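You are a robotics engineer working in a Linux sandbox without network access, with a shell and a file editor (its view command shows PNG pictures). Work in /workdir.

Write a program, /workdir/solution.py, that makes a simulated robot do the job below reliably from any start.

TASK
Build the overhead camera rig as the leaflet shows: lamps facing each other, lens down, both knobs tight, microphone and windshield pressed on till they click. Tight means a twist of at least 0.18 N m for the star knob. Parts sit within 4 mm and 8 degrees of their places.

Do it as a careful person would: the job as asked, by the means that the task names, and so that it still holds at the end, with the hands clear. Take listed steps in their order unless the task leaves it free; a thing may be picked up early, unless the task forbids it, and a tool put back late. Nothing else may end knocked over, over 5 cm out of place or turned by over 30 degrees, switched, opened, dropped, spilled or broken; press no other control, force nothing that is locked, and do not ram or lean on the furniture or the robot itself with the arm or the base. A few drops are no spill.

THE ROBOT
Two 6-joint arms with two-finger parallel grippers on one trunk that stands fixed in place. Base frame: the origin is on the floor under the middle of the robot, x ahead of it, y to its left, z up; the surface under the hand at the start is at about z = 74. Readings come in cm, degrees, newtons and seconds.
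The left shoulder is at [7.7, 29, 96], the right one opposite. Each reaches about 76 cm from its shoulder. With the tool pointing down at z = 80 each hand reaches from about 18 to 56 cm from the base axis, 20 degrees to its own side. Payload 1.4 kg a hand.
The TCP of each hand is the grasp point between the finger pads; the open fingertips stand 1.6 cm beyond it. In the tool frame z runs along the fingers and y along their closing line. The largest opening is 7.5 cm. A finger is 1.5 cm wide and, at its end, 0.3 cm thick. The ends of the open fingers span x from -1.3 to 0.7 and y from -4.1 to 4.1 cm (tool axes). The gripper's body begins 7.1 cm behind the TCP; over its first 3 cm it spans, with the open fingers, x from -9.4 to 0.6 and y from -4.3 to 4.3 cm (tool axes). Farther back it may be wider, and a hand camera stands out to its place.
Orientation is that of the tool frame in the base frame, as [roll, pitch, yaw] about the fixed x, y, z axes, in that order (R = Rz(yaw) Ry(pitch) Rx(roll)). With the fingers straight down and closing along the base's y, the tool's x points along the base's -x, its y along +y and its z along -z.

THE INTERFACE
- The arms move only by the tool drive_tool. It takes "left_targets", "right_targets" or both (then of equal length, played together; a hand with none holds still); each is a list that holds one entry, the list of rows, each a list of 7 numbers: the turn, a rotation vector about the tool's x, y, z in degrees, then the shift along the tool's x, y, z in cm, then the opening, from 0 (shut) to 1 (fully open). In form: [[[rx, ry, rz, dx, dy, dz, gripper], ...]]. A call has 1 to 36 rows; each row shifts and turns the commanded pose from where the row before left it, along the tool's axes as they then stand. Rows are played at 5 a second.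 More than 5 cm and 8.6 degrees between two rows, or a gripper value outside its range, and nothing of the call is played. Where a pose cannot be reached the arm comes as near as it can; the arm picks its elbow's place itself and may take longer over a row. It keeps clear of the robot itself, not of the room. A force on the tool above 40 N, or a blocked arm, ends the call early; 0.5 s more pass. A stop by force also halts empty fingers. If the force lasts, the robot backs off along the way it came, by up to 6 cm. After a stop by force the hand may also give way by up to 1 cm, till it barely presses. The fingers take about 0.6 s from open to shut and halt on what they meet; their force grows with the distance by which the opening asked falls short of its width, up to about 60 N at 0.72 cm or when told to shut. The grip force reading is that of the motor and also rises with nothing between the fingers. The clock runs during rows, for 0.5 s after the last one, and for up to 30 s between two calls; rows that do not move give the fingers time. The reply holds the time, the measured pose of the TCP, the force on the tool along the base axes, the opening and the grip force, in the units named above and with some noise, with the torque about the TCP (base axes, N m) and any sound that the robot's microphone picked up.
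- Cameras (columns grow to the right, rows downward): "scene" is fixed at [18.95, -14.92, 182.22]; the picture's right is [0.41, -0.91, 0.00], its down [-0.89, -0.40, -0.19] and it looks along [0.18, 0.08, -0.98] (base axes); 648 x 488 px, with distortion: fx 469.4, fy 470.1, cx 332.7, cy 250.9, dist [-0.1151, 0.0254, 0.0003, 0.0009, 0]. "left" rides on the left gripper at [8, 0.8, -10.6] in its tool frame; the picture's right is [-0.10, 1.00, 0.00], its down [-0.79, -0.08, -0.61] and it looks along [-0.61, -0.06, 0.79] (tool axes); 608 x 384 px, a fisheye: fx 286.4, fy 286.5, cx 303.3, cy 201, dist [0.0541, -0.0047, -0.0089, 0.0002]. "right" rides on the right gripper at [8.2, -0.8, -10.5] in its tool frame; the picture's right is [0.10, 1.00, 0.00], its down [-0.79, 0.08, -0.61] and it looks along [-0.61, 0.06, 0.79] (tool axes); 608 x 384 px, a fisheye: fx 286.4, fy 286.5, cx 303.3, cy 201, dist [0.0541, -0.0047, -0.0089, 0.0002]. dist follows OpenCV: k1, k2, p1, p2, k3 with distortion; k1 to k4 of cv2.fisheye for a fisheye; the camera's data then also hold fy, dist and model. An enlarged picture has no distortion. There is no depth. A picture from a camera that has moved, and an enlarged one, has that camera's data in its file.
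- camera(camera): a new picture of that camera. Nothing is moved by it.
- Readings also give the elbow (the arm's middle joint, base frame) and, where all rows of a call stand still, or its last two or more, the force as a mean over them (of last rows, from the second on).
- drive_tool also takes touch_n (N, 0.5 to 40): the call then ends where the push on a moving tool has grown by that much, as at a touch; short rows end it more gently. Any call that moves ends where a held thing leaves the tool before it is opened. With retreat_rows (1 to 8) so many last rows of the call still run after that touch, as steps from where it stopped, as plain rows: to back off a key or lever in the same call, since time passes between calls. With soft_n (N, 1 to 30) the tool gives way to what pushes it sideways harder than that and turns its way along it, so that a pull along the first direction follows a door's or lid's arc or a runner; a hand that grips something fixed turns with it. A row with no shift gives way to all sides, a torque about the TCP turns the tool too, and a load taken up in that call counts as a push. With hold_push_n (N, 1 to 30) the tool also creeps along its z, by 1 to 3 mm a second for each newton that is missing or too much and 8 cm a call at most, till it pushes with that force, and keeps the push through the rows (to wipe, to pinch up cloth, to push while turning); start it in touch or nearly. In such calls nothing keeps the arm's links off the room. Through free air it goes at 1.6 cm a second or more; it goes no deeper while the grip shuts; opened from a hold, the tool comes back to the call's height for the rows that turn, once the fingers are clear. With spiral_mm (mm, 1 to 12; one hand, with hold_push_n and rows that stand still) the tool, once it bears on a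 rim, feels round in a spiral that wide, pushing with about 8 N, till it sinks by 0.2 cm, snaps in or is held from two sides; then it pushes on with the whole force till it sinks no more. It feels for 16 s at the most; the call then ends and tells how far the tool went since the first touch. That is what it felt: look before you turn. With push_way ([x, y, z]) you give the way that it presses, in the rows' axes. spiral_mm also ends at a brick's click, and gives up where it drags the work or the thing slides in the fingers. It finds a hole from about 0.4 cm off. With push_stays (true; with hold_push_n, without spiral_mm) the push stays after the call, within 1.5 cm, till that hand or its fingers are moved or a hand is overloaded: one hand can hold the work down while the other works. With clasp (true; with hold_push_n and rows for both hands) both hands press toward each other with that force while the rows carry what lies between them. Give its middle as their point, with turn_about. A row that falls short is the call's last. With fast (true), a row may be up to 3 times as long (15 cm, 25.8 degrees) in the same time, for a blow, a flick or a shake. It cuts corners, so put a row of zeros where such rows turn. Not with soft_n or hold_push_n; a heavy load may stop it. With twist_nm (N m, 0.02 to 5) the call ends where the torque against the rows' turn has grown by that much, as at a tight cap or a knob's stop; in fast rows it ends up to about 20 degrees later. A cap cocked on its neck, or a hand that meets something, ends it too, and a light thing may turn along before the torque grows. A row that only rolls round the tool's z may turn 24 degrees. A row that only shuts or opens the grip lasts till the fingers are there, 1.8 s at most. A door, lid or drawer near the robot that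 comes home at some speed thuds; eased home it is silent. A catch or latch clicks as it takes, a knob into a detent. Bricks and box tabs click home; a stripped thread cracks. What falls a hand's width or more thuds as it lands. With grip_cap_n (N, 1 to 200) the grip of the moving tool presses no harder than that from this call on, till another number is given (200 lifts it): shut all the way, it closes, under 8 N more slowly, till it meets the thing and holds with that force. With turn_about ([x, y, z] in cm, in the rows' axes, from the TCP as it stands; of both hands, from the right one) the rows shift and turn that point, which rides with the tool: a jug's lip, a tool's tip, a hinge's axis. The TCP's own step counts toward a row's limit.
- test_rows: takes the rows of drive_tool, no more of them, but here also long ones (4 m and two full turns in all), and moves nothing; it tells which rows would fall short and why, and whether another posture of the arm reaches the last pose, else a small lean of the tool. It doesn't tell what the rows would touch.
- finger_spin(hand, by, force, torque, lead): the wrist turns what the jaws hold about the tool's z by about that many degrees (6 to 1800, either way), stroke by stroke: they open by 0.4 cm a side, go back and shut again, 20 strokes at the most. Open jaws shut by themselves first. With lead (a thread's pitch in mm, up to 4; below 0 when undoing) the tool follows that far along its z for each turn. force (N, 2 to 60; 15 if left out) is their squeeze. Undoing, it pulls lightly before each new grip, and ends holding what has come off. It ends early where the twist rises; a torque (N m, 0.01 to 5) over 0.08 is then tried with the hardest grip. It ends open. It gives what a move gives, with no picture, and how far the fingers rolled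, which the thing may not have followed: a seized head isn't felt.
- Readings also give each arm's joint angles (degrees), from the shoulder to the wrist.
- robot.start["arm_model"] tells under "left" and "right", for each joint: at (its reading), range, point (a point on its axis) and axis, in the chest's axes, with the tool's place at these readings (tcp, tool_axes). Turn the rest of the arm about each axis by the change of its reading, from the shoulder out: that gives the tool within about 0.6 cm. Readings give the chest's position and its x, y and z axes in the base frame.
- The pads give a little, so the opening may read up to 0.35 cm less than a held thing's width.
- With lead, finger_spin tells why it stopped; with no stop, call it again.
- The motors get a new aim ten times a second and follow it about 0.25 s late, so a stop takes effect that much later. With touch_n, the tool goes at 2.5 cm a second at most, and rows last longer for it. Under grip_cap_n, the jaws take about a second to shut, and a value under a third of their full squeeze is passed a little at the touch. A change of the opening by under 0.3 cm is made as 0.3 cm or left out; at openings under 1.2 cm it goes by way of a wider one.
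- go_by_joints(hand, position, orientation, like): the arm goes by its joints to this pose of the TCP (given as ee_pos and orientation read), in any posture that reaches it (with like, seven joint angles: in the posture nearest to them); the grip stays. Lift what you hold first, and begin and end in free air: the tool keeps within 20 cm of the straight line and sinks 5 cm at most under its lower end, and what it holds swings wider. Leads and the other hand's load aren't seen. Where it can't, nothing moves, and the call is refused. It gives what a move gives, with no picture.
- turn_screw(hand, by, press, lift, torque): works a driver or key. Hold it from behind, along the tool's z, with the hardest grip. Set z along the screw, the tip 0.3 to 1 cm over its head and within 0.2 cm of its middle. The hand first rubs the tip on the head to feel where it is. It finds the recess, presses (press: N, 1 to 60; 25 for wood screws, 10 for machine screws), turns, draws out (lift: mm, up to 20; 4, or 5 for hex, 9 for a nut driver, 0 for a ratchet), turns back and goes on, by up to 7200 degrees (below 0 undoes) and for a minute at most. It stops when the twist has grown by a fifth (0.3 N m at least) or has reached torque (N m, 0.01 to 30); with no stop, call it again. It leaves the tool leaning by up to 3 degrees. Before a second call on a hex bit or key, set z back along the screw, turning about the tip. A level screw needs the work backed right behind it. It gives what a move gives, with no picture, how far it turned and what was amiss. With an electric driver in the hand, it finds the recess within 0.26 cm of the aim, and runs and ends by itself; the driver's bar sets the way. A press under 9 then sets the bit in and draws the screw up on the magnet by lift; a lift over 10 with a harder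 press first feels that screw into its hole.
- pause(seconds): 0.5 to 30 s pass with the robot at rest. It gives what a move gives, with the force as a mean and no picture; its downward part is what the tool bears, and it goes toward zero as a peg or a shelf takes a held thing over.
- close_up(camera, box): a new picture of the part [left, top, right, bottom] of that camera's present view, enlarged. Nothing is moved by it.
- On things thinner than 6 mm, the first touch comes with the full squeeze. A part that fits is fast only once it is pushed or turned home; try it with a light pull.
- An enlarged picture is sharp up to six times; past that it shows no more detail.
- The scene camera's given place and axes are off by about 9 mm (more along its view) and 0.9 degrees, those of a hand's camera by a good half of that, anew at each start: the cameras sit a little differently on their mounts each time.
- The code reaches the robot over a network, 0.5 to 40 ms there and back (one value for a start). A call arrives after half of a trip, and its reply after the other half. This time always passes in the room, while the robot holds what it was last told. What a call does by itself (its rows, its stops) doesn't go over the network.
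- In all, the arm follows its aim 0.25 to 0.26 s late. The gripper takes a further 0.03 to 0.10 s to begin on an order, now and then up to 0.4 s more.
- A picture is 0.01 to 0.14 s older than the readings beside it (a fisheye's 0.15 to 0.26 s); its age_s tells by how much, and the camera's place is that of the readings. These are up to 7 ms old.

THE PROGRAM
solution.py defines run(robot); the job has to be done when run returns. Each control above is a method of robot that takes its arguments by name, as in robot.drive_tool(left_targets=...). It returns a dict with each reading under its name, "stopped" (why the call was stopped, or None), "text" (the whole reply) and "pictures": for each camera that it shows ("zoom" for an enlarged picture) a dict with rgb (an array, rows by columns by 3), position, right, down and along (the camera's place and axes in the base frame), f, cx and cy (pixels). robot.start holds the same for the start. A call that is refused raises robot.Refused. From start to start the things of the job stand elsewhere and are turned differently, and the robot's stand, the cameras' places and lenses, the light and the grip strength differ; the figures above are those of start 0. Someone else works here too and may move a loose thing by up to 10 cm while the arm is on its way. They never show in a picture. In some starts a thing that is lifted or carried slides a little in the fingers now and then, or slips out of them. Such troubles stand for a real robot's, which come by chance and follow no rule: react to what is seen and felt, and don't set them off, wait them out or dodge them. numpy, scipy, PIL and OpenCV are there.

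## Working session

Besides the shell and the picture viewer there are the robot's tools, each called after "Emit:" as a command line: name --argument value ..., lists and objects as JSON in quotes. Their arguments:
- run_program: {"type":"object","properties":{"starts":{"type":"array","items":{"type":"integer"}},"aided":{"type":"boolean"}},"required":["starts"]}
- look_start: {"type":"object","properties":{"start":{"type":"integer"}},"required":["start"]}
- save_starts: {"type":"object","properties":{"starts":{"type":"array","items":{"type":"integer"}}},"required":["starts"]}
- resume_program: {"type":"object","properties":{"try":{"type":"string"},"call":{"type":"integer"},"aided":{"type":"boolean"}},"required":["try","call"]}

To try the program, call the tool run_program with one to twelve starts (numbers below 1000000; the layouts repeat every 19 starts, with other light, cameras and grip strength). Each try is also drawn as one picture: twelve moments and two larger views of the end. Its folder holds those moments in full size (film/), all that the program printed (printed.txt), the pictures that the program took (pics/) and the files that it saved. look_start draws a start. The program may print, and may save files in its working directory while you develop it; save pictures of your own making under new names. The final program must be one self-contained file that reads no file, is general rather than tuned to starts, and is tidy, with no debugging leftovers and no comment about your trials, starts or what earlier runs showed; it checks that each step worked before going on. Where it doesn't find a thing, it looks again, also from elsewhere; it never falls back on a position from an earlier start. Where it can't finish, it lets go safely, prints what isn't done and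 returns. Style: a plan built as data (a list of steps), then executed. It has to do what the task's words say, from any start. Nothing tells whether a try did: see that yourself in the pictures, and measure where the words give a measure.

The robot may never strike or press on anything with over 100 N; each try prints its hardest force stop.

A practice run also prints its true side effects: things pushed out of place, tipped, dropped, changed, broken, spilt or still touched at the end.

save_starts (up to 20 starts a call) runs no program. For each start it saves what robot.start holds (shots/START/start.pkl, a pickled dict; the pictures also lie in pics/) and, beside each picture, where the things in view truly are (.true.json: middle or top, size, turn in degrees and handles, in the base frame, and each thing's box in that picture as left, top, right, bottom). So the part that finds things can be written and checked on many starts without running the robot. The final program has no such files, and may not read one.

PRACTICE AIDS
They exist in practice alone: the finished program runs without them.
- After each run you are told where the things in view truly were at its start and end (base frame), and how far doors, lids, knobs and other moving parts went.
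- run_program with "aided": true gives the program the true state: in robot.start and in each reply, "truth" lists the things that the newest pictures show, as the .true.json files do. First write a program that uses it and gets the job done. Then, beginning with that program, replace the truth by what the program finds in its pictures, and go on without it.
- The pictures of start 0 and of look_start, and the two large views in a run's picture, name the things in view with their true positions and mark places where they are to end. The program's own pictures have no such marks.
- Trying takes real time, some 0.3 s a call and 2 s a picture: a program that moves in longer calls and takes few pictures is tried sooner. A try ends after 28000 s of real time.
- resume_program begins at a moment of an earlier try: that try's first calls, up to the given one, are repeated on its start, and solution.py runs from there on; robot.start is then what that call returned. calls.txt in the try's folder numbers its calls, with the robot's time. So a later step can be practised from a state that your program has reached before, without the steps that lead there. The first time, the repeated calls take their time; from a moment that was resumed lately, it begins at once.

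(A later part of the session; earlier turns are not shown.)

View /workdir/tmp/a.png

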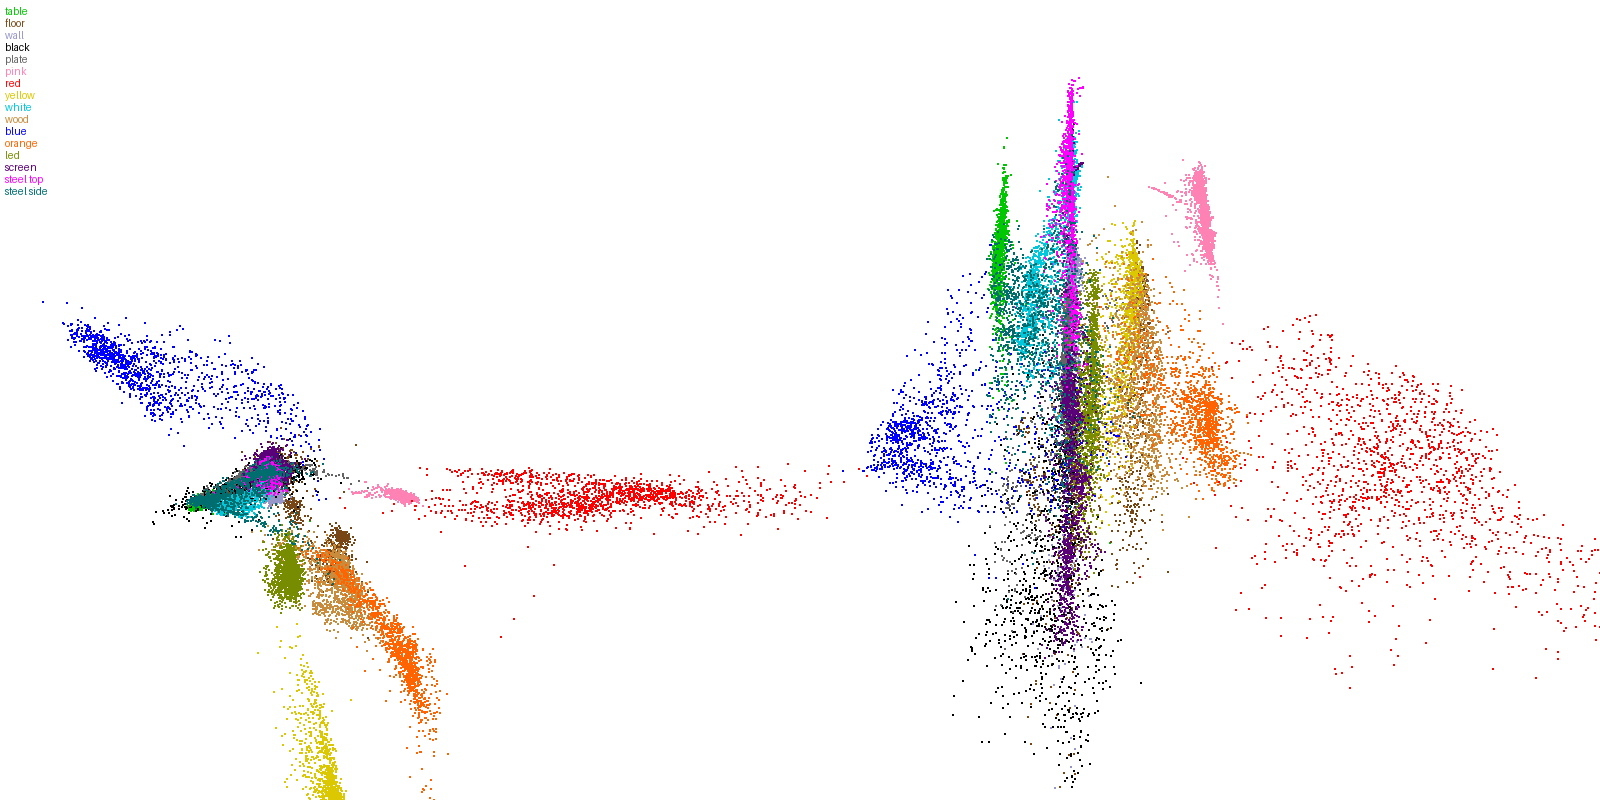

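```bash
cd /workdir; ls dev dev/src tmp runs; wc -l dev/src/*; cat dev/src/a_geom.py dev/src/b_parts.py
```

```text
dev:
all0.py
base0.py
build.py
exp1.py
exp2.py
lib.py
mont.py
shapefit.py
shapes0.py
src
vis0.py

dev/src:
a_geom.py
b_parts.py
c_arm.py
d_lens.py
f_plan.py
z_debug.py

runs:
002_start0
003_start0
004_start7
005_start8

tmp:
_sol.py
a.png
b.png
c5.pkl
camsa.pkl
camsb.pkl
col.pkl
dbg.py
fitarm.py
fitbase.py
fitfing.py
fitpart.py
ims_bar.pkl
ims_camera.pkl
ims_cradle.pkl
ims_knob.pkl
ims_lamp.pkl
ims_microphone.pkl
ims_windshield.pkl
kin0.py
leaf.py
m0.png
m12.png
m18.png
m6.png
o1.txt
o2.txt
reach.py
t1.py
t2.py
t3.py
t4.py
t5.py
t6.py
tri.py
truth.py
v.py
v2.py
  229 dev/src/a_geom.py
  134 dev/src/b_parts.py
  196 dev/src/c_arm.py
  209 dev/src/d_lens.py
  224 dev/src/f_plan.py
   12 dev/src/z_debug.py
 1004 total
"""Builds the overhead camera rig of the leaflet with two arms.

The hands' cameras survey the table and calibrate the arms against the rig's base. For each step
of PLAN the part is found, a grasp is chosen that suits both its present and its final place (by
way of the table if none does), and the part is lined up by sight, seated by feel and inspected.
Lengths are in cm, angles in degrees, forces in N. A pose is a 4 x 4 matrix.
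"""
from contextlib import contextmanager, nullcontext
from dataclasses import dataclass
from functools import cached_property

import cv2
import numpy as np
from scipy import linalg, ndimage
from scipy.spatial import ConvexHull
from scipy.spatial.transform import Rotation

TABLE = 74.0
UP = np.array([0.0, 0.0, 1.0])


class Mishap(Exception):
    """Something did not go as planned; the step is tried again."""


# ---------------------------------------------------------------------------------- geometry

def pose(position=(0, 0, 0), rotation=None):
    position = np.asarray(position, float)
    T = np.tile(np.eye(4), position.shape[:-1] + (1, 1))
    T[..., :3, 3] = position
    if rotation is not None:
        T[..., :3, :3] = rotation
    return T


def at(x=0, y=0, z=0):
    return pose(np.stack(np.broadcast_arrays(x, y, z), -1))


def turn(axis, angle):
    angle = np.radians(angle)
    T = np.tile(np.eye(4), np.shape(angle) + (1, 1))
    i, j = (axis + 1) % 3, (axis + 2) % 3
    T[..., i, i] = T[..., j, j] = np.cos(angle)
    T[..., j, i] = np.sin(angle)
    T[..., i, j] = -np.sin(angle)
    return T


def rx(angle):
    return turn(0, angle)


def ry(angle):
    return turn(1, angle)


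def rz(angle):
    return turn(2, angle)


def inv(T):
    R = np.swapaxes(T[..., :3, :3], -1, -2)
    return pose(-(R @ T[..., :3, 3:])[..., 0], R)


def apply(T, points):
    """Points given in the frame T (or in each of many frames), in T's parent frame."""
    points = np.asarray(points, float)
    shift = T[..., :3, 3] if points.ndim == 1 else T[..., None, :3, 3]
    return points @ np.swapaxes(T[..., :3, :3], -1, -2) + shift


def delta(A, B):
    """The shift and the rotation vector that lead from A to B, in A's axes."""
    D = inv(A) @ B
    return np.concatenate([D[..., :3, 3], Rotation.from_matrix(D[..., :3, :3]).as_rotvec(degrees=True)], -1)


def motion(d):
    """The pose that a shift and a rotation vector lead to."""
    d = np.array(d, float)
    return pose(d[..., :3], Rotation.from_rotvec(d[..., 3:], degrees=True).as_matrix())


def length(v):
    return np.linalg.norm(v, axis=-1)


def unit(v):
    return v / (length(v)[..., None] + 1e-12)


def angle_between(a, b):
    return np.degrees(np.arccos(np.clip((unit(a) * unit(b)).sum(-1), -1, 1)))


def combine(A, B):
    """Every pose of A followed by every pose of B."""
    return (np.reshape(A, (-1, 1, 4, 4)) @ np.reshape(B, (1, -1, 4, 4))).reshape(-1, 4, 4)


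def grid(*axes):
    return np.stack(np.meshgrid(*axes, indexing='ij'), -1).astype(float)


# ------------------------------------------------------------------------------------ shapes

COLOURS = {
    'table': (135, 175, 148), 'plate': (78, 78, 80), 'black': (38, 38, 38), 'pink': (225, 150, 135),
    'red': (160, 45, 42), 'yellow': (185, 150, 25), 'white': (205, 203, 195), 'wood': (175, 135, 80),
    'brass': (170, 135, 45), 'grey': (105, 103, 105), 'blue': (45, 85, 175), 'orange': (205, 115, 35),
    'led': (130, 120, 70), 'screen': None, 'steel': None, 'hole': None}
MATERIALS = list(COLOURS)


def box(x, y, z, rounding=0):
    """The corners of a box; x and y are either widths or ranges."""
    x, y = [(-a / 2, a / 2) if np.isscalar(a) else a for a in (x, y)]
    corners = grid(x, y, z).reshape(-1, 3)
    if not rounding:
        return corners
    outward = np.sign(corners - corners.mean(0))[:, None]
    octant = unit(np.array([[1, 0, 0], [0, 1, 0], [0, 0, 1], [7, 4, 0], [4, 7, 0], [7, 0, 4],
                            [4, 0, 7], [0, 7, 4], [0, 4, 7], [1, 1, 1]]))
    return (corners[:, None] + rounding * outward * (octant - 1)).reshape(-1, 3)


def lathe(*profile, sides=24):
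    """A solid of revolution about z, from pairs of radius and height."""
    return apply(rz((np.arange(sides) + .5) * 360 / sides), [[r, 0, z] for r, z in profile]).reshape(-1, 3)


def walls(outer, inner, z):
    (X, Y), (x, y) = np.divide(outer, 2), np.divide(inner, 2)
    return [box((-X, -x), (-Y, Y), z), box((x, X), (-Y, Y), z), box((-X, X), (y, Y), z), box((-X, X), (-Y, -y), z)]


def twice(solids, x=0, y=0):
    """The solids moved by x and y, and their mirror images (across x, unless y is given)."""
    mirror = [1, -1, 1] if y else [-1, 1, 1]
    return [(s + [x, y, 0]) * m for s in solids for m in (1, mirror)]


class Shape:
    """A union of convex solids, given as lists of corner points under the names of their materials."""

    def __init__(self, **solids):
        pieces = [(points, name) for name, group in solids.items() for points in group]
        self.solids = [points for points, _ in pieces]
        self.material = np.array([MATERIALS.index(name) for _, name in pieces])
        self.corners = np.vstack(self.solids)
        edges, normals, planes, offset = [], [], [], 0
        for points in self.solids:
            hull = ConvexHull(points)
            faces = hull.equations
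            planes.append(faces[np.unique(faces.round(4) + 0.0, axis=0, return_index=True)[1]])
            for i, neighbours in enumerate(hull.neighbors):
                for k, j in enumerate(neighbours):
                    if j > i and faces[i, :3] @ faces[j, :3] < .9999:
                        edges.append(np.delete(hull.simplices[i], k) + offset)
                        normals.append(faces[[i, j], :3])
            offset += len(points)
        self.edges, self.normals, self.planes = np.array(edges), np.array(normals), np.vstack(planes)
        self.crease = (self.normals[:, 0] * self.normals[:, 1]).sum(1) < .77
        self.owner = np.repeat(np.arange(len(planes)), [len(p) for p in planes])
        self.first = np.searchsorted(self.owner, np.arange(len(planes)))
        self.low, self.high = self.corners.min(0), self.corners.max(0)
        self.middle = (self.low + self.high) / 2
        self.radius = length(self.corners - self.middle).max()
        self.bounds = box(*zip(self.low, self.high))
        self.blocks = []
        for points in self.solids:
            middle, half = (points.max(0) + points.min(0)) / 2, np.ptp(points, axis=0) / 2
            reach = length((points - middle)[:, :2]).max()
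            self.blocks.append((middle, half, reach if np.pi * reach ** 2 < 4 * half[0] * half[1] else 0))

    def cast(self, origin, rays):
        """Distance, face normal and material where each ray first meets the shape."""
        slope = rays @ self.planes[:, :3].T
        t = -(self.planes[:, :3] @ origin + self.planes[:, 3]) / np.where(slope == 0, 1e-12, slope)
        entering = np.where(slope < 0, t, -1e9)
        near = np.maximum.reduceat(entering, self.first, axis=1)
        far = np.minimum.reduceat(np.where(slope >= 0, t, 1e9), self.first, axis=1)
        near = np.where((near < far) & (near > 0), near, np.inf)
        solid = near.argmin(1)
        face = np.where(self.owner == solid[:, None], entering, -np.inf).argmax(1)
        return near.min(1), self.planes[face, :3], self.material[solid]

    def outside(self, points):
        """How far the points lie outside the nearest solid's faces; negative within."""
        heights = points @ self.planes[:, :3].T + self.planes[:, 3]
        return np.maximum.reduceat(heights, self.first, axis=-1).min(-1)

    def distance(self, points):
        """The points' signed distance from the boxes and cylinders that enclose the solids."""
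        nearest = np.inf
        for middle, half, radius in self.blocks:
            d = np.abs(points - middle) - half
            if radius:
                d = np.stack([length((points - middle)[..., :2]) - radius, d[..., 2]], -1)
            nearest = np.minimum(nearest, length(np.maximum(d, 0)) + np.minimum(d.max(-1), 0))
        return nearest

    def outline(self):
        """Small balls (x, y, z, radius) along the edges of the shape's bounding box."""
        axes = [np.linspace(a, b, int((b - a) / 1.5) + 2) for a, b in zip(self.low + .1, self.high - .1)]
        points = grid(*axes).reshape(-1, 3)
        on_edge = (np.abs(points - self.middle) > self.high - self.middle - .11).sum(1) > 1
        return np.c_[points[on_edge], np.full(on_edge.sum(), .1)]


class Frame:
    """A pose relative to a parent frame (or to the robot's base), with or without a shape."""

    def __init__(self, T, parent=None, shape=None):
        self.T, self.parent, self.shape = T, parent, shape

    @property
    def world(self):
        return self.T if self.parent is None else self.parent.world @ self.T

    def rides_on(self, frame):
        return self is frame or (self.parent is not None and self.parent.rides_on(frame))

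    def attach(self, parent):
        self.T = self.world if parent is None else inv(parent.world) @ self.world
        self.parent = parent


# ------------------------------------------------------------------------------------- parts

def pinch(spot, width, closing, cost=0.0, above=-9.0, within=9.0):
    """Grasps of a spot from all around one closing line ('x', '-x', 'y', '-y' or 'z' of the part).

    The fingertips stay `above` a height, and `within` a distance past the spot sideways, where a
    table may be. Gives each tool pose with its width and cost."""
    line = {'x': rz(90), '-x': rz(-90), 'y': rz(0), '-y': rz(180), 'z': rx(90)}[closing]
    grasps = []
    for tilt in (180,) if closing == 'z' else range(0, 360, 5):
        T = ry(tilt) @ at(z=-.4)
        tips = apply(T, [[.6, 0, 1.6], [-.75, 0, 1.6]])
        way = np.sign(T[0, 2].round(3))
        back = max(0, (way * tips[:, 0]).max() - within)
        up = max(0, above - spot[2] - tips[:, 2].min())
        grasps.append((pose(spot) @ line @ at(-way * back, 0, up) @ T, width, cost))
    return grasps


@dataclass(eq=False)
class Kind:
    """A sort of thing. Its frame has z up as it is built in, and its origin in the middle of its foot."""
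    name: str
    shape: Shape
    colour: str          # the colour class by which it is found
    folds: int           # its symmetry about z
    rests: list          # the ways it can lie on the table, the usual one first
    grasps: list = ()
    squeeze: float = 60
    depth: float = 0     # how far it sinks from first meeting its seat
    push: float = 8

    def __post_init__(self):
        self.symmetries = rz(np.arange(self.folds) * 360 / self.folds)
        self.round = self.folds > 6
        self.rests = [at(*-apply(R, self.shape.middle)[:2], -apply(R, self.shape.corners)[:, 2].min()) @ R
                      for R in self.rests]

    @cached_property
    def holds(self):
        """The grasps in which the pads, and only they, touch the part: tool poses, widths and costs."""
        pad = grid(np.arange(.6, -8, -.2), [1], np.arange(1.6, -6, -.2)).reshape(-1, 3)
        pad = pad[pad[:, 0] > np.interp(pad[:, 2], [-5.6, -4.3, -1.6, 1.6], [-9.4, -6.3, -3.2, -.75])]
        palm = np.array(PALM_BALLS)
        holds = []
        for T, width, cost in self.grasps:
            gaps = np.array([self.shape.outside(apply(T, pad * [1, side * width / 2, 1])) for side in (1, -1)])
            patch = pad[(gaps.max(0) < .12) & (pad[:, 2] > -2)]
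            if len(patch) > 5 and gaps.min() > -.07 and (self.shape.distance(apply(T, palm[:, :3])) > palm[:, 3]).all():
                holds.append((T, width, cost + .5 / length(patch.std(0))))
        return tuple(map(np.array, zip(*holds)))


def star():
    """The knob's six lobes, as three crossed slabs."""
    lobe = [apply(rz(a), [r, 0, z]) for r, a in [(1.6, 0), (1.53, 9), (1.53, -9), (1.29, 28), (1.29, -28)]
            for z in (.67, 1.75)]
    return [apply(rz([a, a + 180]), lobe).reshape(-1, 3) for a in (30, 90, 150)]


UPRIGHT, INVERTED = rz(0), rx(180)

BASE = Kind('base', Shape(
    plate=[box(17, 32, (0, 1.65), .2)],
    pink=[box((-5.86, 4.72), 17.04, (1, 1.66))],
    black=twice(walls((3.16, 3.16), (2.08, 2.08), (1.65, 5.4)), 1.94, 13),
    steel=twice([lathe((.85, 1.65), (.85, 2.55), (.58, 3), sides=4)], -5.5, 12),
    brass=[lathe((.35, 1.65), (.35, 2), (.22, 2.4), sides=16) + [6.75, -7, 0]]), 'pink', 1, [UPRIGHT])

POST_BLOCK = Kind('post block', Shape(
    wood=[box(11.6, 5.6, (0, .6))] + twice(walls((4, 4), (2.3, 2.3), (.6, 2.8)), 3.3)), 'wood', 2, [UPRIGHT])

FILTER_BLOCK = Kind('filter block', Shape(
    wood=[box(12.4, 4.4, (0, .6))] + twice(walls((5.8, 2), (4.5, .55), (.6, 2.2)), 3.3)), 'wood', 2, [UPRIGHT])

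MICROPHONE = Kind('microphone', Shape(
    black=[lathe((1.4, 0), (1.4, 1)), lathe((1, 1), (.7, 1.3)), lathe((.7, 1), (.7, 3.4))],
    brass=[lathe((1.03, 3.4), (1.03, 3.8))],
    grey=[lathe((.7, 3.8), (.7, 5.7), (.48, 6))]), 'black', 36, [ry(97), UPRIGHT],
    pinch((0, 0, 4.9), 1.4, 'y', above=3.95, within=.55) + pinch((0, 0, 2.3), 1.4, 'y', within=.8)
    + pinch((0, 0, .6), 2.8, 'y', above=.2, within=1.1) + pinch((0, 0, 3.6), 2.06, 'y', 1, within=.7),
    depth=.75, push=28)

WINDSHIELD = Kind('windshield', Shape(
    yellow=[lathe((1.32, 0), (1.5, .3), (1.5, 2.63), (1.22, 3.34), (.61, 3.75), (.1, 3.8))],
    hole=[lathe((.76, -.01), (.76, .1))]), 'yellow', 36, [ry(90), UPRIGHT],
    pinch((0, 0, 1.6), 3, 'y', within=1.1) + pinch((0, 0, 1.9), 3.7, 'z', 3), depth=2.2, push=28)

LAMP = Kind('lamp', Shape(
    black=[box(3.4, 3.4, (0, 1.9), .06), box(5, (-1.3, .6), (3.8, 8), .15), box(5, (.6, 1.35), (3.7, 4.1))]
    + twice([box((2.17, 2.5), (.6, 1.35), (4.1, 7.9)), box((1.78, 2.17), (1.04, 1.35), (4.1, 7.62))]),
    steel=[lathe((.5, 1.9), (.5, 3.8), sides=12)],
    led=[box(4.3, (.5, .62), (4.2, 7.7))]), 'black', 1, [UPRIGHT, rx(84), rx(-87), ry(96), ry(-96), INVERTED],
    [g for sign in ('', '-') for g in pinch((0, -.1, 6.3), 5, sign + 'x', within=1)
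     + pinch((0, -.35, 7.4), 1.9, sign + 'y', .7, above=6.8) + pinch((0, 0, 1), 3.4, sign + 'y', 1, above=.3)
     + pinch((0, 0, 1), 3.4, sign + 'x', 1, above=.3)], depth=1.35, push=12)

BLUE_FILTER, ORANGE_FILTER = [Kind(
    colour + ' filter', Shape(**{colour: [box(4.2, .3, (0, 5.8))]}), colour, 2, [rx(90), rx(-90)],
    pinch((0, 0, 5), .3, 'y', above=4.25) + pinch((0, 0, 5), 4.2, 'x', 4, above=4.25),
    squeeze=25, depth=3.9, push=4) for colour in ('blue', 'orange')]

POST = Kind('post', Shape(
    steel=[box(2, 2, (0, 15)), lathe((.3, 15), (.3, 16.6), (.18, 16.8), sides=12)]), 'steel', 4, [ry(90)],
    [g for z in (7.5, 10, 12, 13.8) for g in pinch((0, 0, z), 2, 'y', .05 * z, within=.8)], depth=3.75, push=10)

BAR = Kind('cross bar', Shape(
    steel=walls((7.05, 5.5), (4.8, 3.6), (0, 1)) + twice([box((3.5, 14.6), 2.55, (0, 1))]),
    hole=twice([lathe((.38, .9), (.38, 1.005), sides=16)], 13)), 'steel', 2, [UPRIGHT],
    [g for x in (0, 2, -2) for g in pinch((x, 0, .5), 5.5, 'y', .6 * abs(x), above=.15)]
    + [g for x in (5.5, -5.5) for g in pinch((x, 0, .5), 2.55, 'y', 5, above=.15)]
    + [g for y in (2, -2) for g in pinch((0, y, .5), 7.05, 'x', 4, above=.15)], depth=1.8)

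KNOB = Kind('star knob', Shape(
    black=[lathe((.88, 0), (.88, .67), sides=16)] + star()), 'black', 6, [UPRIGHT, INVERTED],
    pinch((0, 0, 1.2), 2.8, 'x', above=.35), depth=.8, push=5)

CRADLE = Kind('cradle', Shape(
    red=walls((6.7, 4.9), (6, 4.22), (1.4, 2.4)) + walls((6.7, 4.9), (2.74, 2.74), (1, 1.4))
    + walls((4.6, 3.4), (2.74, 2.74), (0, 1))), 'red', 2, [UPRIGHT, INVERTED],
    pinch((0, 0, 1.8), 4.9, 'y', above=1.25) + pinch((0, 0, 1.8), 6.7, 'x', 1.5, above=1.25), depth=1)

CAMERA = Kind('camera', Shape(
    white=[box(5.8, 4, (1, 3.79), .4)], screen=[box(4.4, 3, (3.6, 3.8))],
    black=[lathe((1.2, 0), (1.2, 1))]), 'white', 2, [UPRIGHT, INVERTED, rx(90), rx(-90)],
    pinch((0, 0, 2.8), 4, 'y', above=2.25) + pinch((0, 0, 2.8), 5.8, 'x', .3, above=2.25), depth=2)


class Thing(Frame):
    def __init__(self, kind, T, parent=None):
        super().__init__(T, parent, kind.shape)
        self.kind, self.built_in = kind, False
```

```bash
cd /workdir; cat dev/src/c_arm.py dev/src/d_lens.py
```

```text
# -------------------------------------------------------------------------------------- arms

JOINT_LOW = np.array([-148, -88, 22, -88, 15, -118])
JOINT_HIGH = np.array([173, 118, 145, 88, 165, 118])
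FULL_GAP = 7.5


def links(side, q):
    """The frames of the six links and of the tool, for one set of joint angles or for many."""
    q = np.moveaxis(q, -1, 0)
    frames = [at(6, 30 * side, 96) @ rz(-side * q[0])]
    for joint in (at(2) @ ry(q[1]), at(z=26.4) @ ry(q[2] - 90), at(24.5, 0, 6) @ ry(q[3]),
                  at(7.4) @ rz(side * (q[4] - 90)), rx(-side * q[5]), at(16.63, 0, -4.4) @ ry(90)):
        frames.append(frames[-1] @ joint)
    return frames


def joints_for(side, T):
    """Inverse kinematics. A pose out of reach gives a straight elbow, which lies outside the limits."""
    wrist = apply(T, [-4.4, 0, -16.63]) - [6, 30 * side, 96]
    bearing = np.degrees(np.arctan2(wrist[..., 1], wrist[..., 0]))
    R = rz(-bearing) @ T @ ry(-90)
    pitch = (np.arctan2(-R[..., 2, 0], R[..., 0, 0]) + np.pi / 2) % (2 * np.pi) - np.pi / 2
    yaw, roll = np.arcsin(np.clip(R[..., 1, 0], -1, 1)), np.arctan2(-R[..., 1, 2], R[..., 1, 1])
    out = length(wrist[..., :2]) - 2 - 7.4 * np.cos(pitch)
    up = wrist[..., 2] + 7.4 * np.sin(pitch)
    upper, fore = 26.4, np.hypot(24.5, 6)
    bend = np.arccos(np.clip((out ** 2 + up ** 2 - upper ** 2 - fore ** 2) / (2 * upper * fore), -1, 1))
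    shoulder = np.arctan2(out, up) - np.arctan2(fore * np.sin(bend), upper + fore * np.cos(bend))
    elbow = bend + np.arctan2(6, 24.5)
    return np.degrees(np.stack([-side * np.radians(bearing), shoulder, elbow, pitch - shoulder - elbow + np.pi / 2,
                                np.pi / 2 + side * yaw, -side * roll], -1))


def slack(q):
    """The distance to the nearest joint limit."""
    return np.minimum(q - JOINT_LOW, JOINT_HIGH - q).min(-1)


def gravity_torques(side, q):
    frames = links(side, q)
    masses = [(1.47, (0, 0, 13)), (.98, (12, 0, 5.4)), (.47, (5, 0, 5)), (.4, (2, 0, 0)), (.75, (8.5, 0, -.3))]
    axes = [(2, -side), (1, 1), (1, 1), (1, 1), (2, side), (0, -side)]
    torques, moment, weight = [], 0, 0
    for j in range(5, 0, -1):
        mass, centre = masses[j - 1]
        moment, weight = moment + mass * apply(frames[j], centre), weight + mass
        lever = moment - weight * frames[j][..., :3, 3]
        torques.append(axes[j][1] * (np.cross(lever, -.0981 * UP) * frames[j][..., :3, axes[j][0]]).sum(-1))
    return np.stack([0 * torques[0]] + torques[::-1], -1)


def finger_shape(gap):
    sections = [box((-.57, .64), (0, .29), (1.58, 1.58)), box((-2.96, .85), (.01, .63), (-1.36, -1.36)),
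                box((-7.3, .95), (.24, 2.52), (-6.2, -6.2))]
    return Shape(black=twice([np.vstack(sections[:2]), np.vstack(sections[1:])], y=max(gap, .02) / 2))


def palm_shape(gap):
    """The rest of the hand, roughly: it only serves to tell what is hidden."""
    return Shape(black=twice([box((-9.4, 1.1), (.05, 2.7), (-7, -4.6))], y=max(gap, .02) / 2)
                 + [box((-9.4, 1.1), 9, (-8.6, -6.2)), lathe((3, -19), (3, -8), sides=8) - [4.4, 0, 0]])


def finger_balls(gap):
    """Balls (x, y, z, radius) that fill the fingers. For many gaps, a set of balls for each."""
    rows = [(1.45, .15, -.6, 3), (.7, .2, -1.2, 3), (0, .25, -1.7, 4), (-.8, .3, -2.3, 4), (-1.7, .35, -3, 4),
            (-2.8, .6, -3.9, 4), (-4.2, .9, -5.3, 4), (-5.9, 1.25, -8.3, 5)]
    balls = np.array([(x, side * (r - .03 * min(z, 0)), z, r) for z, r, heel, count in rows
                      for x in np.linspace(heel, min(.45, .95 - r), count) for side in (1, -1)])
    return balls + np.multiply.outer(gap, np.sign(balls) * [0, .5, 0, 0])


PALM_BALLS = [(x, y, -8.2, 1.9) for x in (-8.2, -5.7, -3.1, -.6) for y in (-3.1, 0, 3.1)] + [
    (-4.4, 0, z, 4) for z in (-11, -14, -17)] + [(x, 0, -12.2, 1.3) for x in (.5, 3, 5.5)]
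LINK_BALLS = {2: [(x, 0, 6, 4.8) for x in (6, 12, 18, 24.5)], 3: [(7.4, 0, 6.5, 5), (3.5, 0, 3, 4.5)]}


class Arm:
    """One arm: where its tool truly is for given motor readings, learnt from what its camera sees."""

    # Uncertainty of the arm's footing (6), joint zeros (6), sag per N m (6) and camera mount (6).
    PRIOR = np.array([1.5, 1.5, 1.5, 1.5, 1.5, 1.5] + [2.5] * 6 + [.01, .1, .1, .25, .6, .3] + [.6] * 3 + [1] * 3)
    USUAL = np.array([0] * 12 + [0, .07, .07, .2, .5, 0] + [0] * 6, float)
    # How far a single pose strays from the learnt model.
    STRAY = np.array([.08] * 3 + [.15] * 3)

    def __init__(self, name, start):
        self.name, self.side = name, 1 if name == 'left' else -1
        self.lens = Lens(start['pictures'][name])
        self.errors, self.doubt = self.USUAL.copy(), np.diag(self.PRIOR ** 2)
        self.sightings, self.mount_sighting = [], None
        self.correction = np.eye(4)
        self.tool = Frame(np.eye(4))
        self.fingers, self.palm = Frame(np.eye(4), self.tool), Frame(np.eye(4), self.tool)
        self.held, self.opening, self.gap = None, 1.0, None
        self.read(start)
        self.given_mount = inv(self.reading) @ self.lens.given_pose
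        self.camera = Frame(self.given_mount, self.tool)

    def read(self, reply):
        R = Rotation.from_euler('xyz', reply[self.name + '_orientation'], degrees=True).as_matrix()
        self.reading = pose(reply[self.name + '_ee_pos'], R)
        self.q = joints_for(self.side, self.reading)
        self.force = np.array(reply[self.name + '_force'])
        self.tool.T = self.correction @ self.true_pose(self.q)
        gap = reply[self.name + '_finger_gap']
        if self.gap is None or abs(gap - self.gap) > .02:
            self.gap, self.fingers.shape, self.palm.shape = gap, finger_shape(gap), palm_shape(gap)

    def footing(self, errors):
        foot = at(6, 30 * self.side, 96)
        return foot @ motion(errors[:6]) @ inv(foot)

    def true_links(self, q, errors=None):
        errors = self.errors if errors is None else errors
        bent = q + errors[6:12] + errors[12:18] * gravity_torques(self.side, q)
        return [self.footing(errors) @ frame for frame in links(self.side, bent)]

    def true_pose(self, q, errors=None):
        return self.true_links(q, errors)[-1]

    def solve(self, T):
        """The motor angles that bring the tool to the true pose T."""
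        bent = joints_for(self.side, inv(self.correction @ self.footing(self.errors)) @ T)
        q = bent - self.errors[6:12]
        for _ in range(2):
            q = bent - self.errors[6:12] - self.errors[12:18] * gravity_torques(self.side, q)
        return q

    def slack(self, q):
        return np.minimum(slack(q), slack(q + self.errors[6:12]))

    def balls(self, q, gap, load=None):
        """Balls that fill the hand, its load and the forearm, for each set of joint angles."""
        frames = self.true_links(q)
        lens = apply(self.given_mount, [0, 0, -1.5])
        groups = [(frames[6], finger_balls(gap)), (frames[6], np.array(PALM_BALLS + [(*lens, 2.7)]))]
        groups += [(frames[j], np.array(balls)) for j, balls in LINK_BALLS.items()]
        if load is not None:
            balls = load.shape.outline()
            groups.append((frames[6] @ load.T, balls))
        placed = []
        for frame, balls in groups:
            centres = apply(self.correction @ frame, balls[..., :3])
            placed.append(np.concatenate([centres, np.broadcast_to(balls[..., 3:], centres.shape[:-1] + (1,))], -1))
        return np.concatenate(placed, -2)

    def bulk(self):
        """A few large balls that enclose the arm as it stands."""
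        frames = self.true_links(self.q)
        parts = {1: [(0, 0, z, 6) for z in (9, 18, 26.4)], **LINK_BALLS,
                 6: [(-1, 0, -1, 5.2), (-4.4, 0, -7, 8), (-4.4, 0, -15, 5), (7, 0, -11.5, 4.5)]}
        return np.array([(*apply(frames[j], ball[:3]), ball[3]) for j, balls in parts.items() for ball in balls])

    def camera_pose(self, q, errors):
        return self.true_pose(q, errors) @ self.given_mount @ motion(errors[18:])

    def camera_jacobian(self, q):
        here = self.camera_pose(q, self.errors)
        return np.stack([delta(here, self.camera_pose(q, self.errors + 1e-3 * e)) for e in np.eye(24)], -1) * 1e3

    def uncertainty(self):
        """The covariance of the camera's present pose, in its own axes."""
        J = self.camera_jacobian(self.q)
        return J @ self.doubt @ J.T + np.diag(self.STRAY ** 2)

    def learn(self):
        """Fits the arm's errors to all sightings: motor angles, the camera's pose there, and its covariance."""
        for _ in range(3):
            H = np.diag(self.PRIOR ** -2.0)
            b = H @ (self.USUAL - self.errors)
            if self.mount_sighting:
                seen, covariance = self.mount_sighting
                weight = np.linalg.inv(covariance)
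                H[18:, 18:] += weight
                b[18:] += weight @ (delta(self.given_mount, seen) - self.errors[18:])
            if self.sightings:
                q, seen, covariance = map(np.array, zip(*self.sightings))
                misses, J = delta(self.camera_pose(q, self.errors), seen), self.camera_jacobian(q)
                weights = np.linalg.inv(covariance + np.diag(self.STRAY ** 2))
                surprise = np.einsum('ni,nij,nj->n', misses, weights, misses)
                weights /= (1 + surprise / max(20, 3 * np.median(surprise)))[:, None, None]
                H += np.einsum('nia,nij,njb->ab', J, weights, J, optimize=True)
                b += np.einsum('nia,nij,nj->a', J, weights, misses, optimize=True)
            self.doubt = np.linalg.inv(H)
            self.errors = self.errors + self.doubt @ b
        self.camera.T = self.given_mount @ motion(self.errors[18:])
        self.correct(self.true_pose(self.q))

    def correct(self, T):
        """Takes T as the tool's present pose, and nearby poses as off by the same amount."""
        self.correction = T @ inv(self.true_pose(self.q))
        self.tool.T = T


# ------------------------------------------------------------------------------------ vision

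class Lens:
    """The projection of a picture: fisheye, or pinhole for an enlarged one."""

    def __init__(self, picture):
        axes = np.array([picture['right'], picture['down'], picture['along']]).T
        self.given_pose = pose(picture['position'], Rotation.from_matrix(axes).as_matrix())
        self.focal = np.array([picture['f'], picture.get('fy', picture['f'])])
        self.centre = np.array([picture['cx'], picture['cy']])
        self.size = np.array(picture['rgb'].shape[1::-1])
        self.fisheye = np.r_[picture['dist'][::-1], 1] if picture.get('model') == 'fisheye' else None

    def project(self, points):
        if self.fisheye is None:
            return points[..., :2] / np.maximum(points[..., 2:], 1e-3) * self.focal + self.centre
        off_axis = np.minimum(np.arctan2(length(points[..., :2]), points[..., 2]), 1.5)[..., None]
        return unit(points[..., :2]) * off_axis * np.polyval(self.fisheye, off_axis ** 2) * self.focal + self.centre

    def rays(self, pixels):
        flat = (pixels - self.centre) / self.focal
        if self.fisheye is None:
            return unit(np.concatenate([flat, np.ones_like(flat[..., :1])], -1))
        off_axis = radius = length(flat)[..., None]
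        for _ in range(6):
            off_axis = radius / np.polyval(self.fisheye, off_axis ** 2)
        return np.concatenate([unit(flat) * np.sin(off_axis), np.cos(off_axis)], -1)

    def shows(self, pixels, border=0):
        return ((pixels >= border) & (pixels <= self.size - 1 - border)).all(-1)


MIX = np.array([[1 / 3, 1 / 3, 1 / 3], [1.5, -1.5, 0], [-.5, -.5, 1]], np.float32)
TINTS = np.array([colour or [np.nan] * 3 for colour in COLOURS.values()]) @ MIX.T


def sample(image, pixels):
    """The image's values at an array of pixel positions."""
    flat = np.asarray(pixels, np.float32).reshape(-1, 2)
    padded = np.resize(flat, (len(flat) // 512 + 1, 512, 2))
    values = cv2.remap(image, padded, None, cv2.INTER_LINEAR, borderMode=cv2.BORDER_REPLICATE)
    return values.reshape(-1, *image.shape[2:])[:len(flat)].reshape(pixels.shape[:-1] + image.shape[2:])


def cast(frames, origin, rays):
    """Distance, normal, material and index of the shaped frame that each ray meets first."""
    distance, normal = np.full(len(rays), np.inf), np.zeros((len(rays), 3))
    material, index = np.zeros(len(rays), int), np.full(len(rays), -1)
    for i, frame in enumerate(frames):
        T = frame.world
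        centre = apply(T, frame.shape.middle) - origin
        near = np.flatnonzero(centre @ centre - np.maximum(rays @ centre, 0) ** 2 < frame.shape.radius ** 2)
        if len(near):
            t, n, m = frame.shape.cast(apply(inv(T), origin), rays[near] @ T[:3, :3])
            first = t < distance[near]
            near = near[first]
            distance[near], normal[near], material[near], index[near] = t[first], n[first] @ T[:3, :3].T, m[first], i
    return distance, normal, material, index


@dataclass
class Edges:
    """Points on the visible edges of one thing in one view."""
    view: 'View'
    thing: Frame
    points: np.ndarray      # in the thing's frame
    pixels: np.ndarray
    normals: np.ndarray
    contrast: np.ndarray    # the expected step in colour along each normal; zero where unknown
    scale: float            # pixels per cm

    def match(self, reach):
        """Finds each point's edge in the picture within `reach` cm, favouring a shift that all agree on."""
        R = int(np.clip(reach * self.scale, 3, 70))
        steps, along = np.arange(-R, R + 1), self.normals[:, ::-1] * [1, -1]
        lines = self.pixels[:, None] + np.arange(-R - 1, R + 2)[:, None] * self.normals[:, None]
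        profile = sum(sample(self.view.features, lines + a * along[:, None]) for a in (-2, 0, 2)) / 3
        slope = (profile[:, 2:] - profile[:, :-2]) / (profile[..., :1].mean(1, keepdims=True) + 20)
        expected = length(self.contrast)[:, None]
        response = np.where(expected > 0, (slope * unit(self.contrast)[:, None]).sum(2), length(slope))
        strength = np.clip((response - .02) / (.06 + .1 * expected), 0, 1) * np.where(expected > 0, 1, .6)
        rows, centre, width = np.arange(len(lines)), 0, R
        if R > 6:
            width = max(R // 3, 3)
            shifts = grid(*[np.linspace(-.75 * R, .75 * R, 19)] * 2).reshape(-1, 2)
            offsets = np.clip(np.round(shifts @ self.normals.T), -R, R).astype(int)
            blurred = ndimage.uniform_filter1d(ndimage.maximum_filter1d(strength, width), width)
            votes = blurred[rows, offsets + R].mean(1) * (1 - .15 * (length(shifts) / R) ** 2)
            centre = offsets[votes.argmax(), :, None]
        peak = response == ndimage.maximum_filter1d(response, 3)
        peak[:, [0, -1]] = False
        merit = peak * (strength + .3 * response) * np.exp(-((steps - centre) / width) ** 2)
        j = merit.argmax(1).clip(1, 2 * R - 1)
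        before, top, after = response[rows, j - 1], response[rows, j], response[rows, j + 1]
        offset = steps[j] + np.clip(.5 * (before - after) / np.minimum(before - 2 * top + after, -1e-6), -.5, .5)
        self.found = self.pixels + offset[:, None] * self.normals
        self.weight = strength[rows, j] * peak[rows, j]
        self.noise, self.width = .45 + .012 * self.scale, width

    def misses(self):
        return ((self.found - self.view.pixels(apply(self.thing.world, self.points))) * self.normals).sum(1)

    def jacobian(self, frames):
        points = apply(self.thing.world, self.points)
        moved = self.view.pixels(points + 1e-3 * np.eye(3)[:, None]) - self.view.pixels(points)
        gradient = (moved * self.normals).sum(2).T * 1e3
        J = np.zeros((len(points), len(frames), 6))
        for i, frame in enumerate(frames):
            sign = self.thing.rides_on(frame) - self.view.camera.rides_on(frame)
            if sign:
                T = frame.world
                local = gradient @ T[:3, :3]
                J[:, i] = sign * np.c_[local, np.radians(np.cross(apply(inv(T), points), local))]
        return J.reshape(len(points), -1)


class View:
    """One picture, with the frame of the camera that took it."""

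    def __init__(self, picture, arm):
        self.lens, self.rgb = Lens(picture), picture['rgb'].astype(np.float32)
        self.features = cv2.GaussianBlur(self.rgb, (0, 0), .8) @ MIX.T
        self.arm, self.q, self.camera, self.hand = arm, arm.q, arm.camera, [arm.fingers, arm.palm]

    def freeze(self):
        """Leaves the view where it was taken, so that it stays true when the arm moves on."""
        camera = Frame(self.camera.world)
        self.hand = [Frame(inv(camera.T) @ part.world, camera, part.shape) for part in self.hand]
        self.camera = camera
        return self

    def pixels(self, points):
        return self.lens.project(apply(inv(self.camera.world), points))

    def edges(self, thing, others, spacing=5):
        shape, T, eye = thing.shape, thing.world, self.camera.world[:3, 3]
        scale = self.lens.focal[0] / length(apply(T, shape.middle) - eye)
        facing = ((apply(inv(T), eye) - shape.corners[shape.edges[:, 0]])[:, None] * shape.normals).sum(2) > 0
        ends = apply(T, shape.corners)[shape.edges[(facing[:, 0] != facing[:, 1]) | (shape.crease & facing.all(1))]]
        spans = length(unit(ends[:, 0] - eye) - unit(ends[:, 1] - eye)) * self.lens.focal[0]
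        counts = (spans / max(spacing, scale / 6) + np.arange(len(ends)) * .618 % 1).astype(int)
        edge = np.repeat(np.arange(len(ends)), counts)
        share = (np.arange(len(edge)) - (np.cumsum(counts) - counts)[edge] + .5) / counts[edge]
        tangents = (ends[:, 1] - ends[:, 0])[edge]
        points = ends[edge, 0] + tangents * share[:, None]
        inside = self.lens.shows(self.pixels(points), 4)
        points, tangents = points[inside], unit(tangents[inside])
        across = unit(np.cross(points - eye, tangents))
        frames = list(dict.fromkeys([thing, *others, *self.hand]))
        (d1, n1, m1, _), (d2, n2, m2, _) = [cast(frames, eye, unit(points + a * across - eye)) for a in (.004, -.004)]
        seen = (np.maximum(d1, d2) > length(points - eye) - .05) & (
            (m1 != m2) | ((n1 * n2).sum(1) < .85) | (np.abs(np.minimum(d1, 1e3) - np.minimum(d2, 1e3)) > .25))
        if seen.sum() < 4:
            return None
        points, tangents, across, a, b = points[seen], tangents[seen], across[seen], TINTS[m1[seen]], TINTS[m2[seen]]
        pixels = self.pixels(points)
        normals = unit(self.pixels(points + .01 * tangents) - pixels)[:, ::-1] * [1, -1]
        normals *= np.sign(((self.pixels(points + .01 * across) - pixels) * normals).sum(1))[:, None]
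        contrast = np.nan_to_num((a - b) / ((a + b)[:, :1] / 2 + 20))
        contrast[length(contrast) < .3] = 0
        return Edges(self, thing, apply(inv(T), points), pixels, normals, contrast, scale)


def spread(frame, shift, turning, axes=np.eye(4)):
    """A covariance of a frame's pose in its own axes, from standard deviations along the given axes."""
    R = np.kron(np.eye(2), frame.world[:3, :3].T @ axes[:3, :3])
    return R @ np.diag(np.r_[np.broadcast_to(shift, 3), np.broadcast_to(turning, 3)] ** 2.0) @ R.T


def on_table(frame, shift=1.0, yaw=12.0):
    return spread(frame, (shift, shift, .02), (.2, .2, yaw))


@dataclass
class Fit:
    support: dict       # per thing: the share of its edges that the pictures bear out
    information: dict   # per frame: what the pictures alone tell about it


def fit(views, things, others, priors, reaches=(.5, .2, .08, .05)):
    """Moves the frames in `priors` (frame: covariance) till the things' edges lie on those in the pictures."""
    frames = list(priors)
    starts = [frame.T for frame in frames]
    prior = linalg.block_diag(*[np.linalg.inv(priors[frame]) for frame in frames])
    for reach in reaches:
        found = [e for view in views for thing in things if (e := view.edges(thing, [*things, *others]))]
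        for edges in found:
            edges.match(reach)
        for relax in (.5, .3, .2, .12):
            H, b = np.zeros_like(prior), np.zeros(len(prior))
            for edges in found:
                misses, J = edges.misses(), edges.jacobian(frames)
                tolerance = max(relax * edges.width, 1.5 * edges.noise)
                if relax == .5:
                    tolerance += np.median(np.abs(misses))
                weight = edges.weight / (1 + (misses / tolerance) ** 2) ** 2 / edges.noise ** 2
                weight *= min(1, 50 / len(misses))
                H, b = H + J.T @ (J * weight[:, None]), b + J.T @ (misses * weight)
            drift = np.concatenate([delta(start, frame.T) for start, frame in zip(starts, frames)])
            for frame, step in zip(frames, np.linalg.solve(H + prior, b - prior @ drift).reshape(-1, 6)):
                frame.T = frame.T @ motion(step)
    support = {}
    for thing in things:
        mine = [e for e in found if e.thing is thing]
        hits = sum((np.minimum(3 * e.weight, 1) * (np.abs(e.misses()) < 2.2 * e.noise)).sum() for e in mine)
        support[thing] = hits / (sum(len(e.points) for e in mine) + 5)
    return Fit(support, {frame: H[6 * i:6 * i + 6, 6 * i:6 * i + 6] for i, frame in enumerate(frames)})
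```

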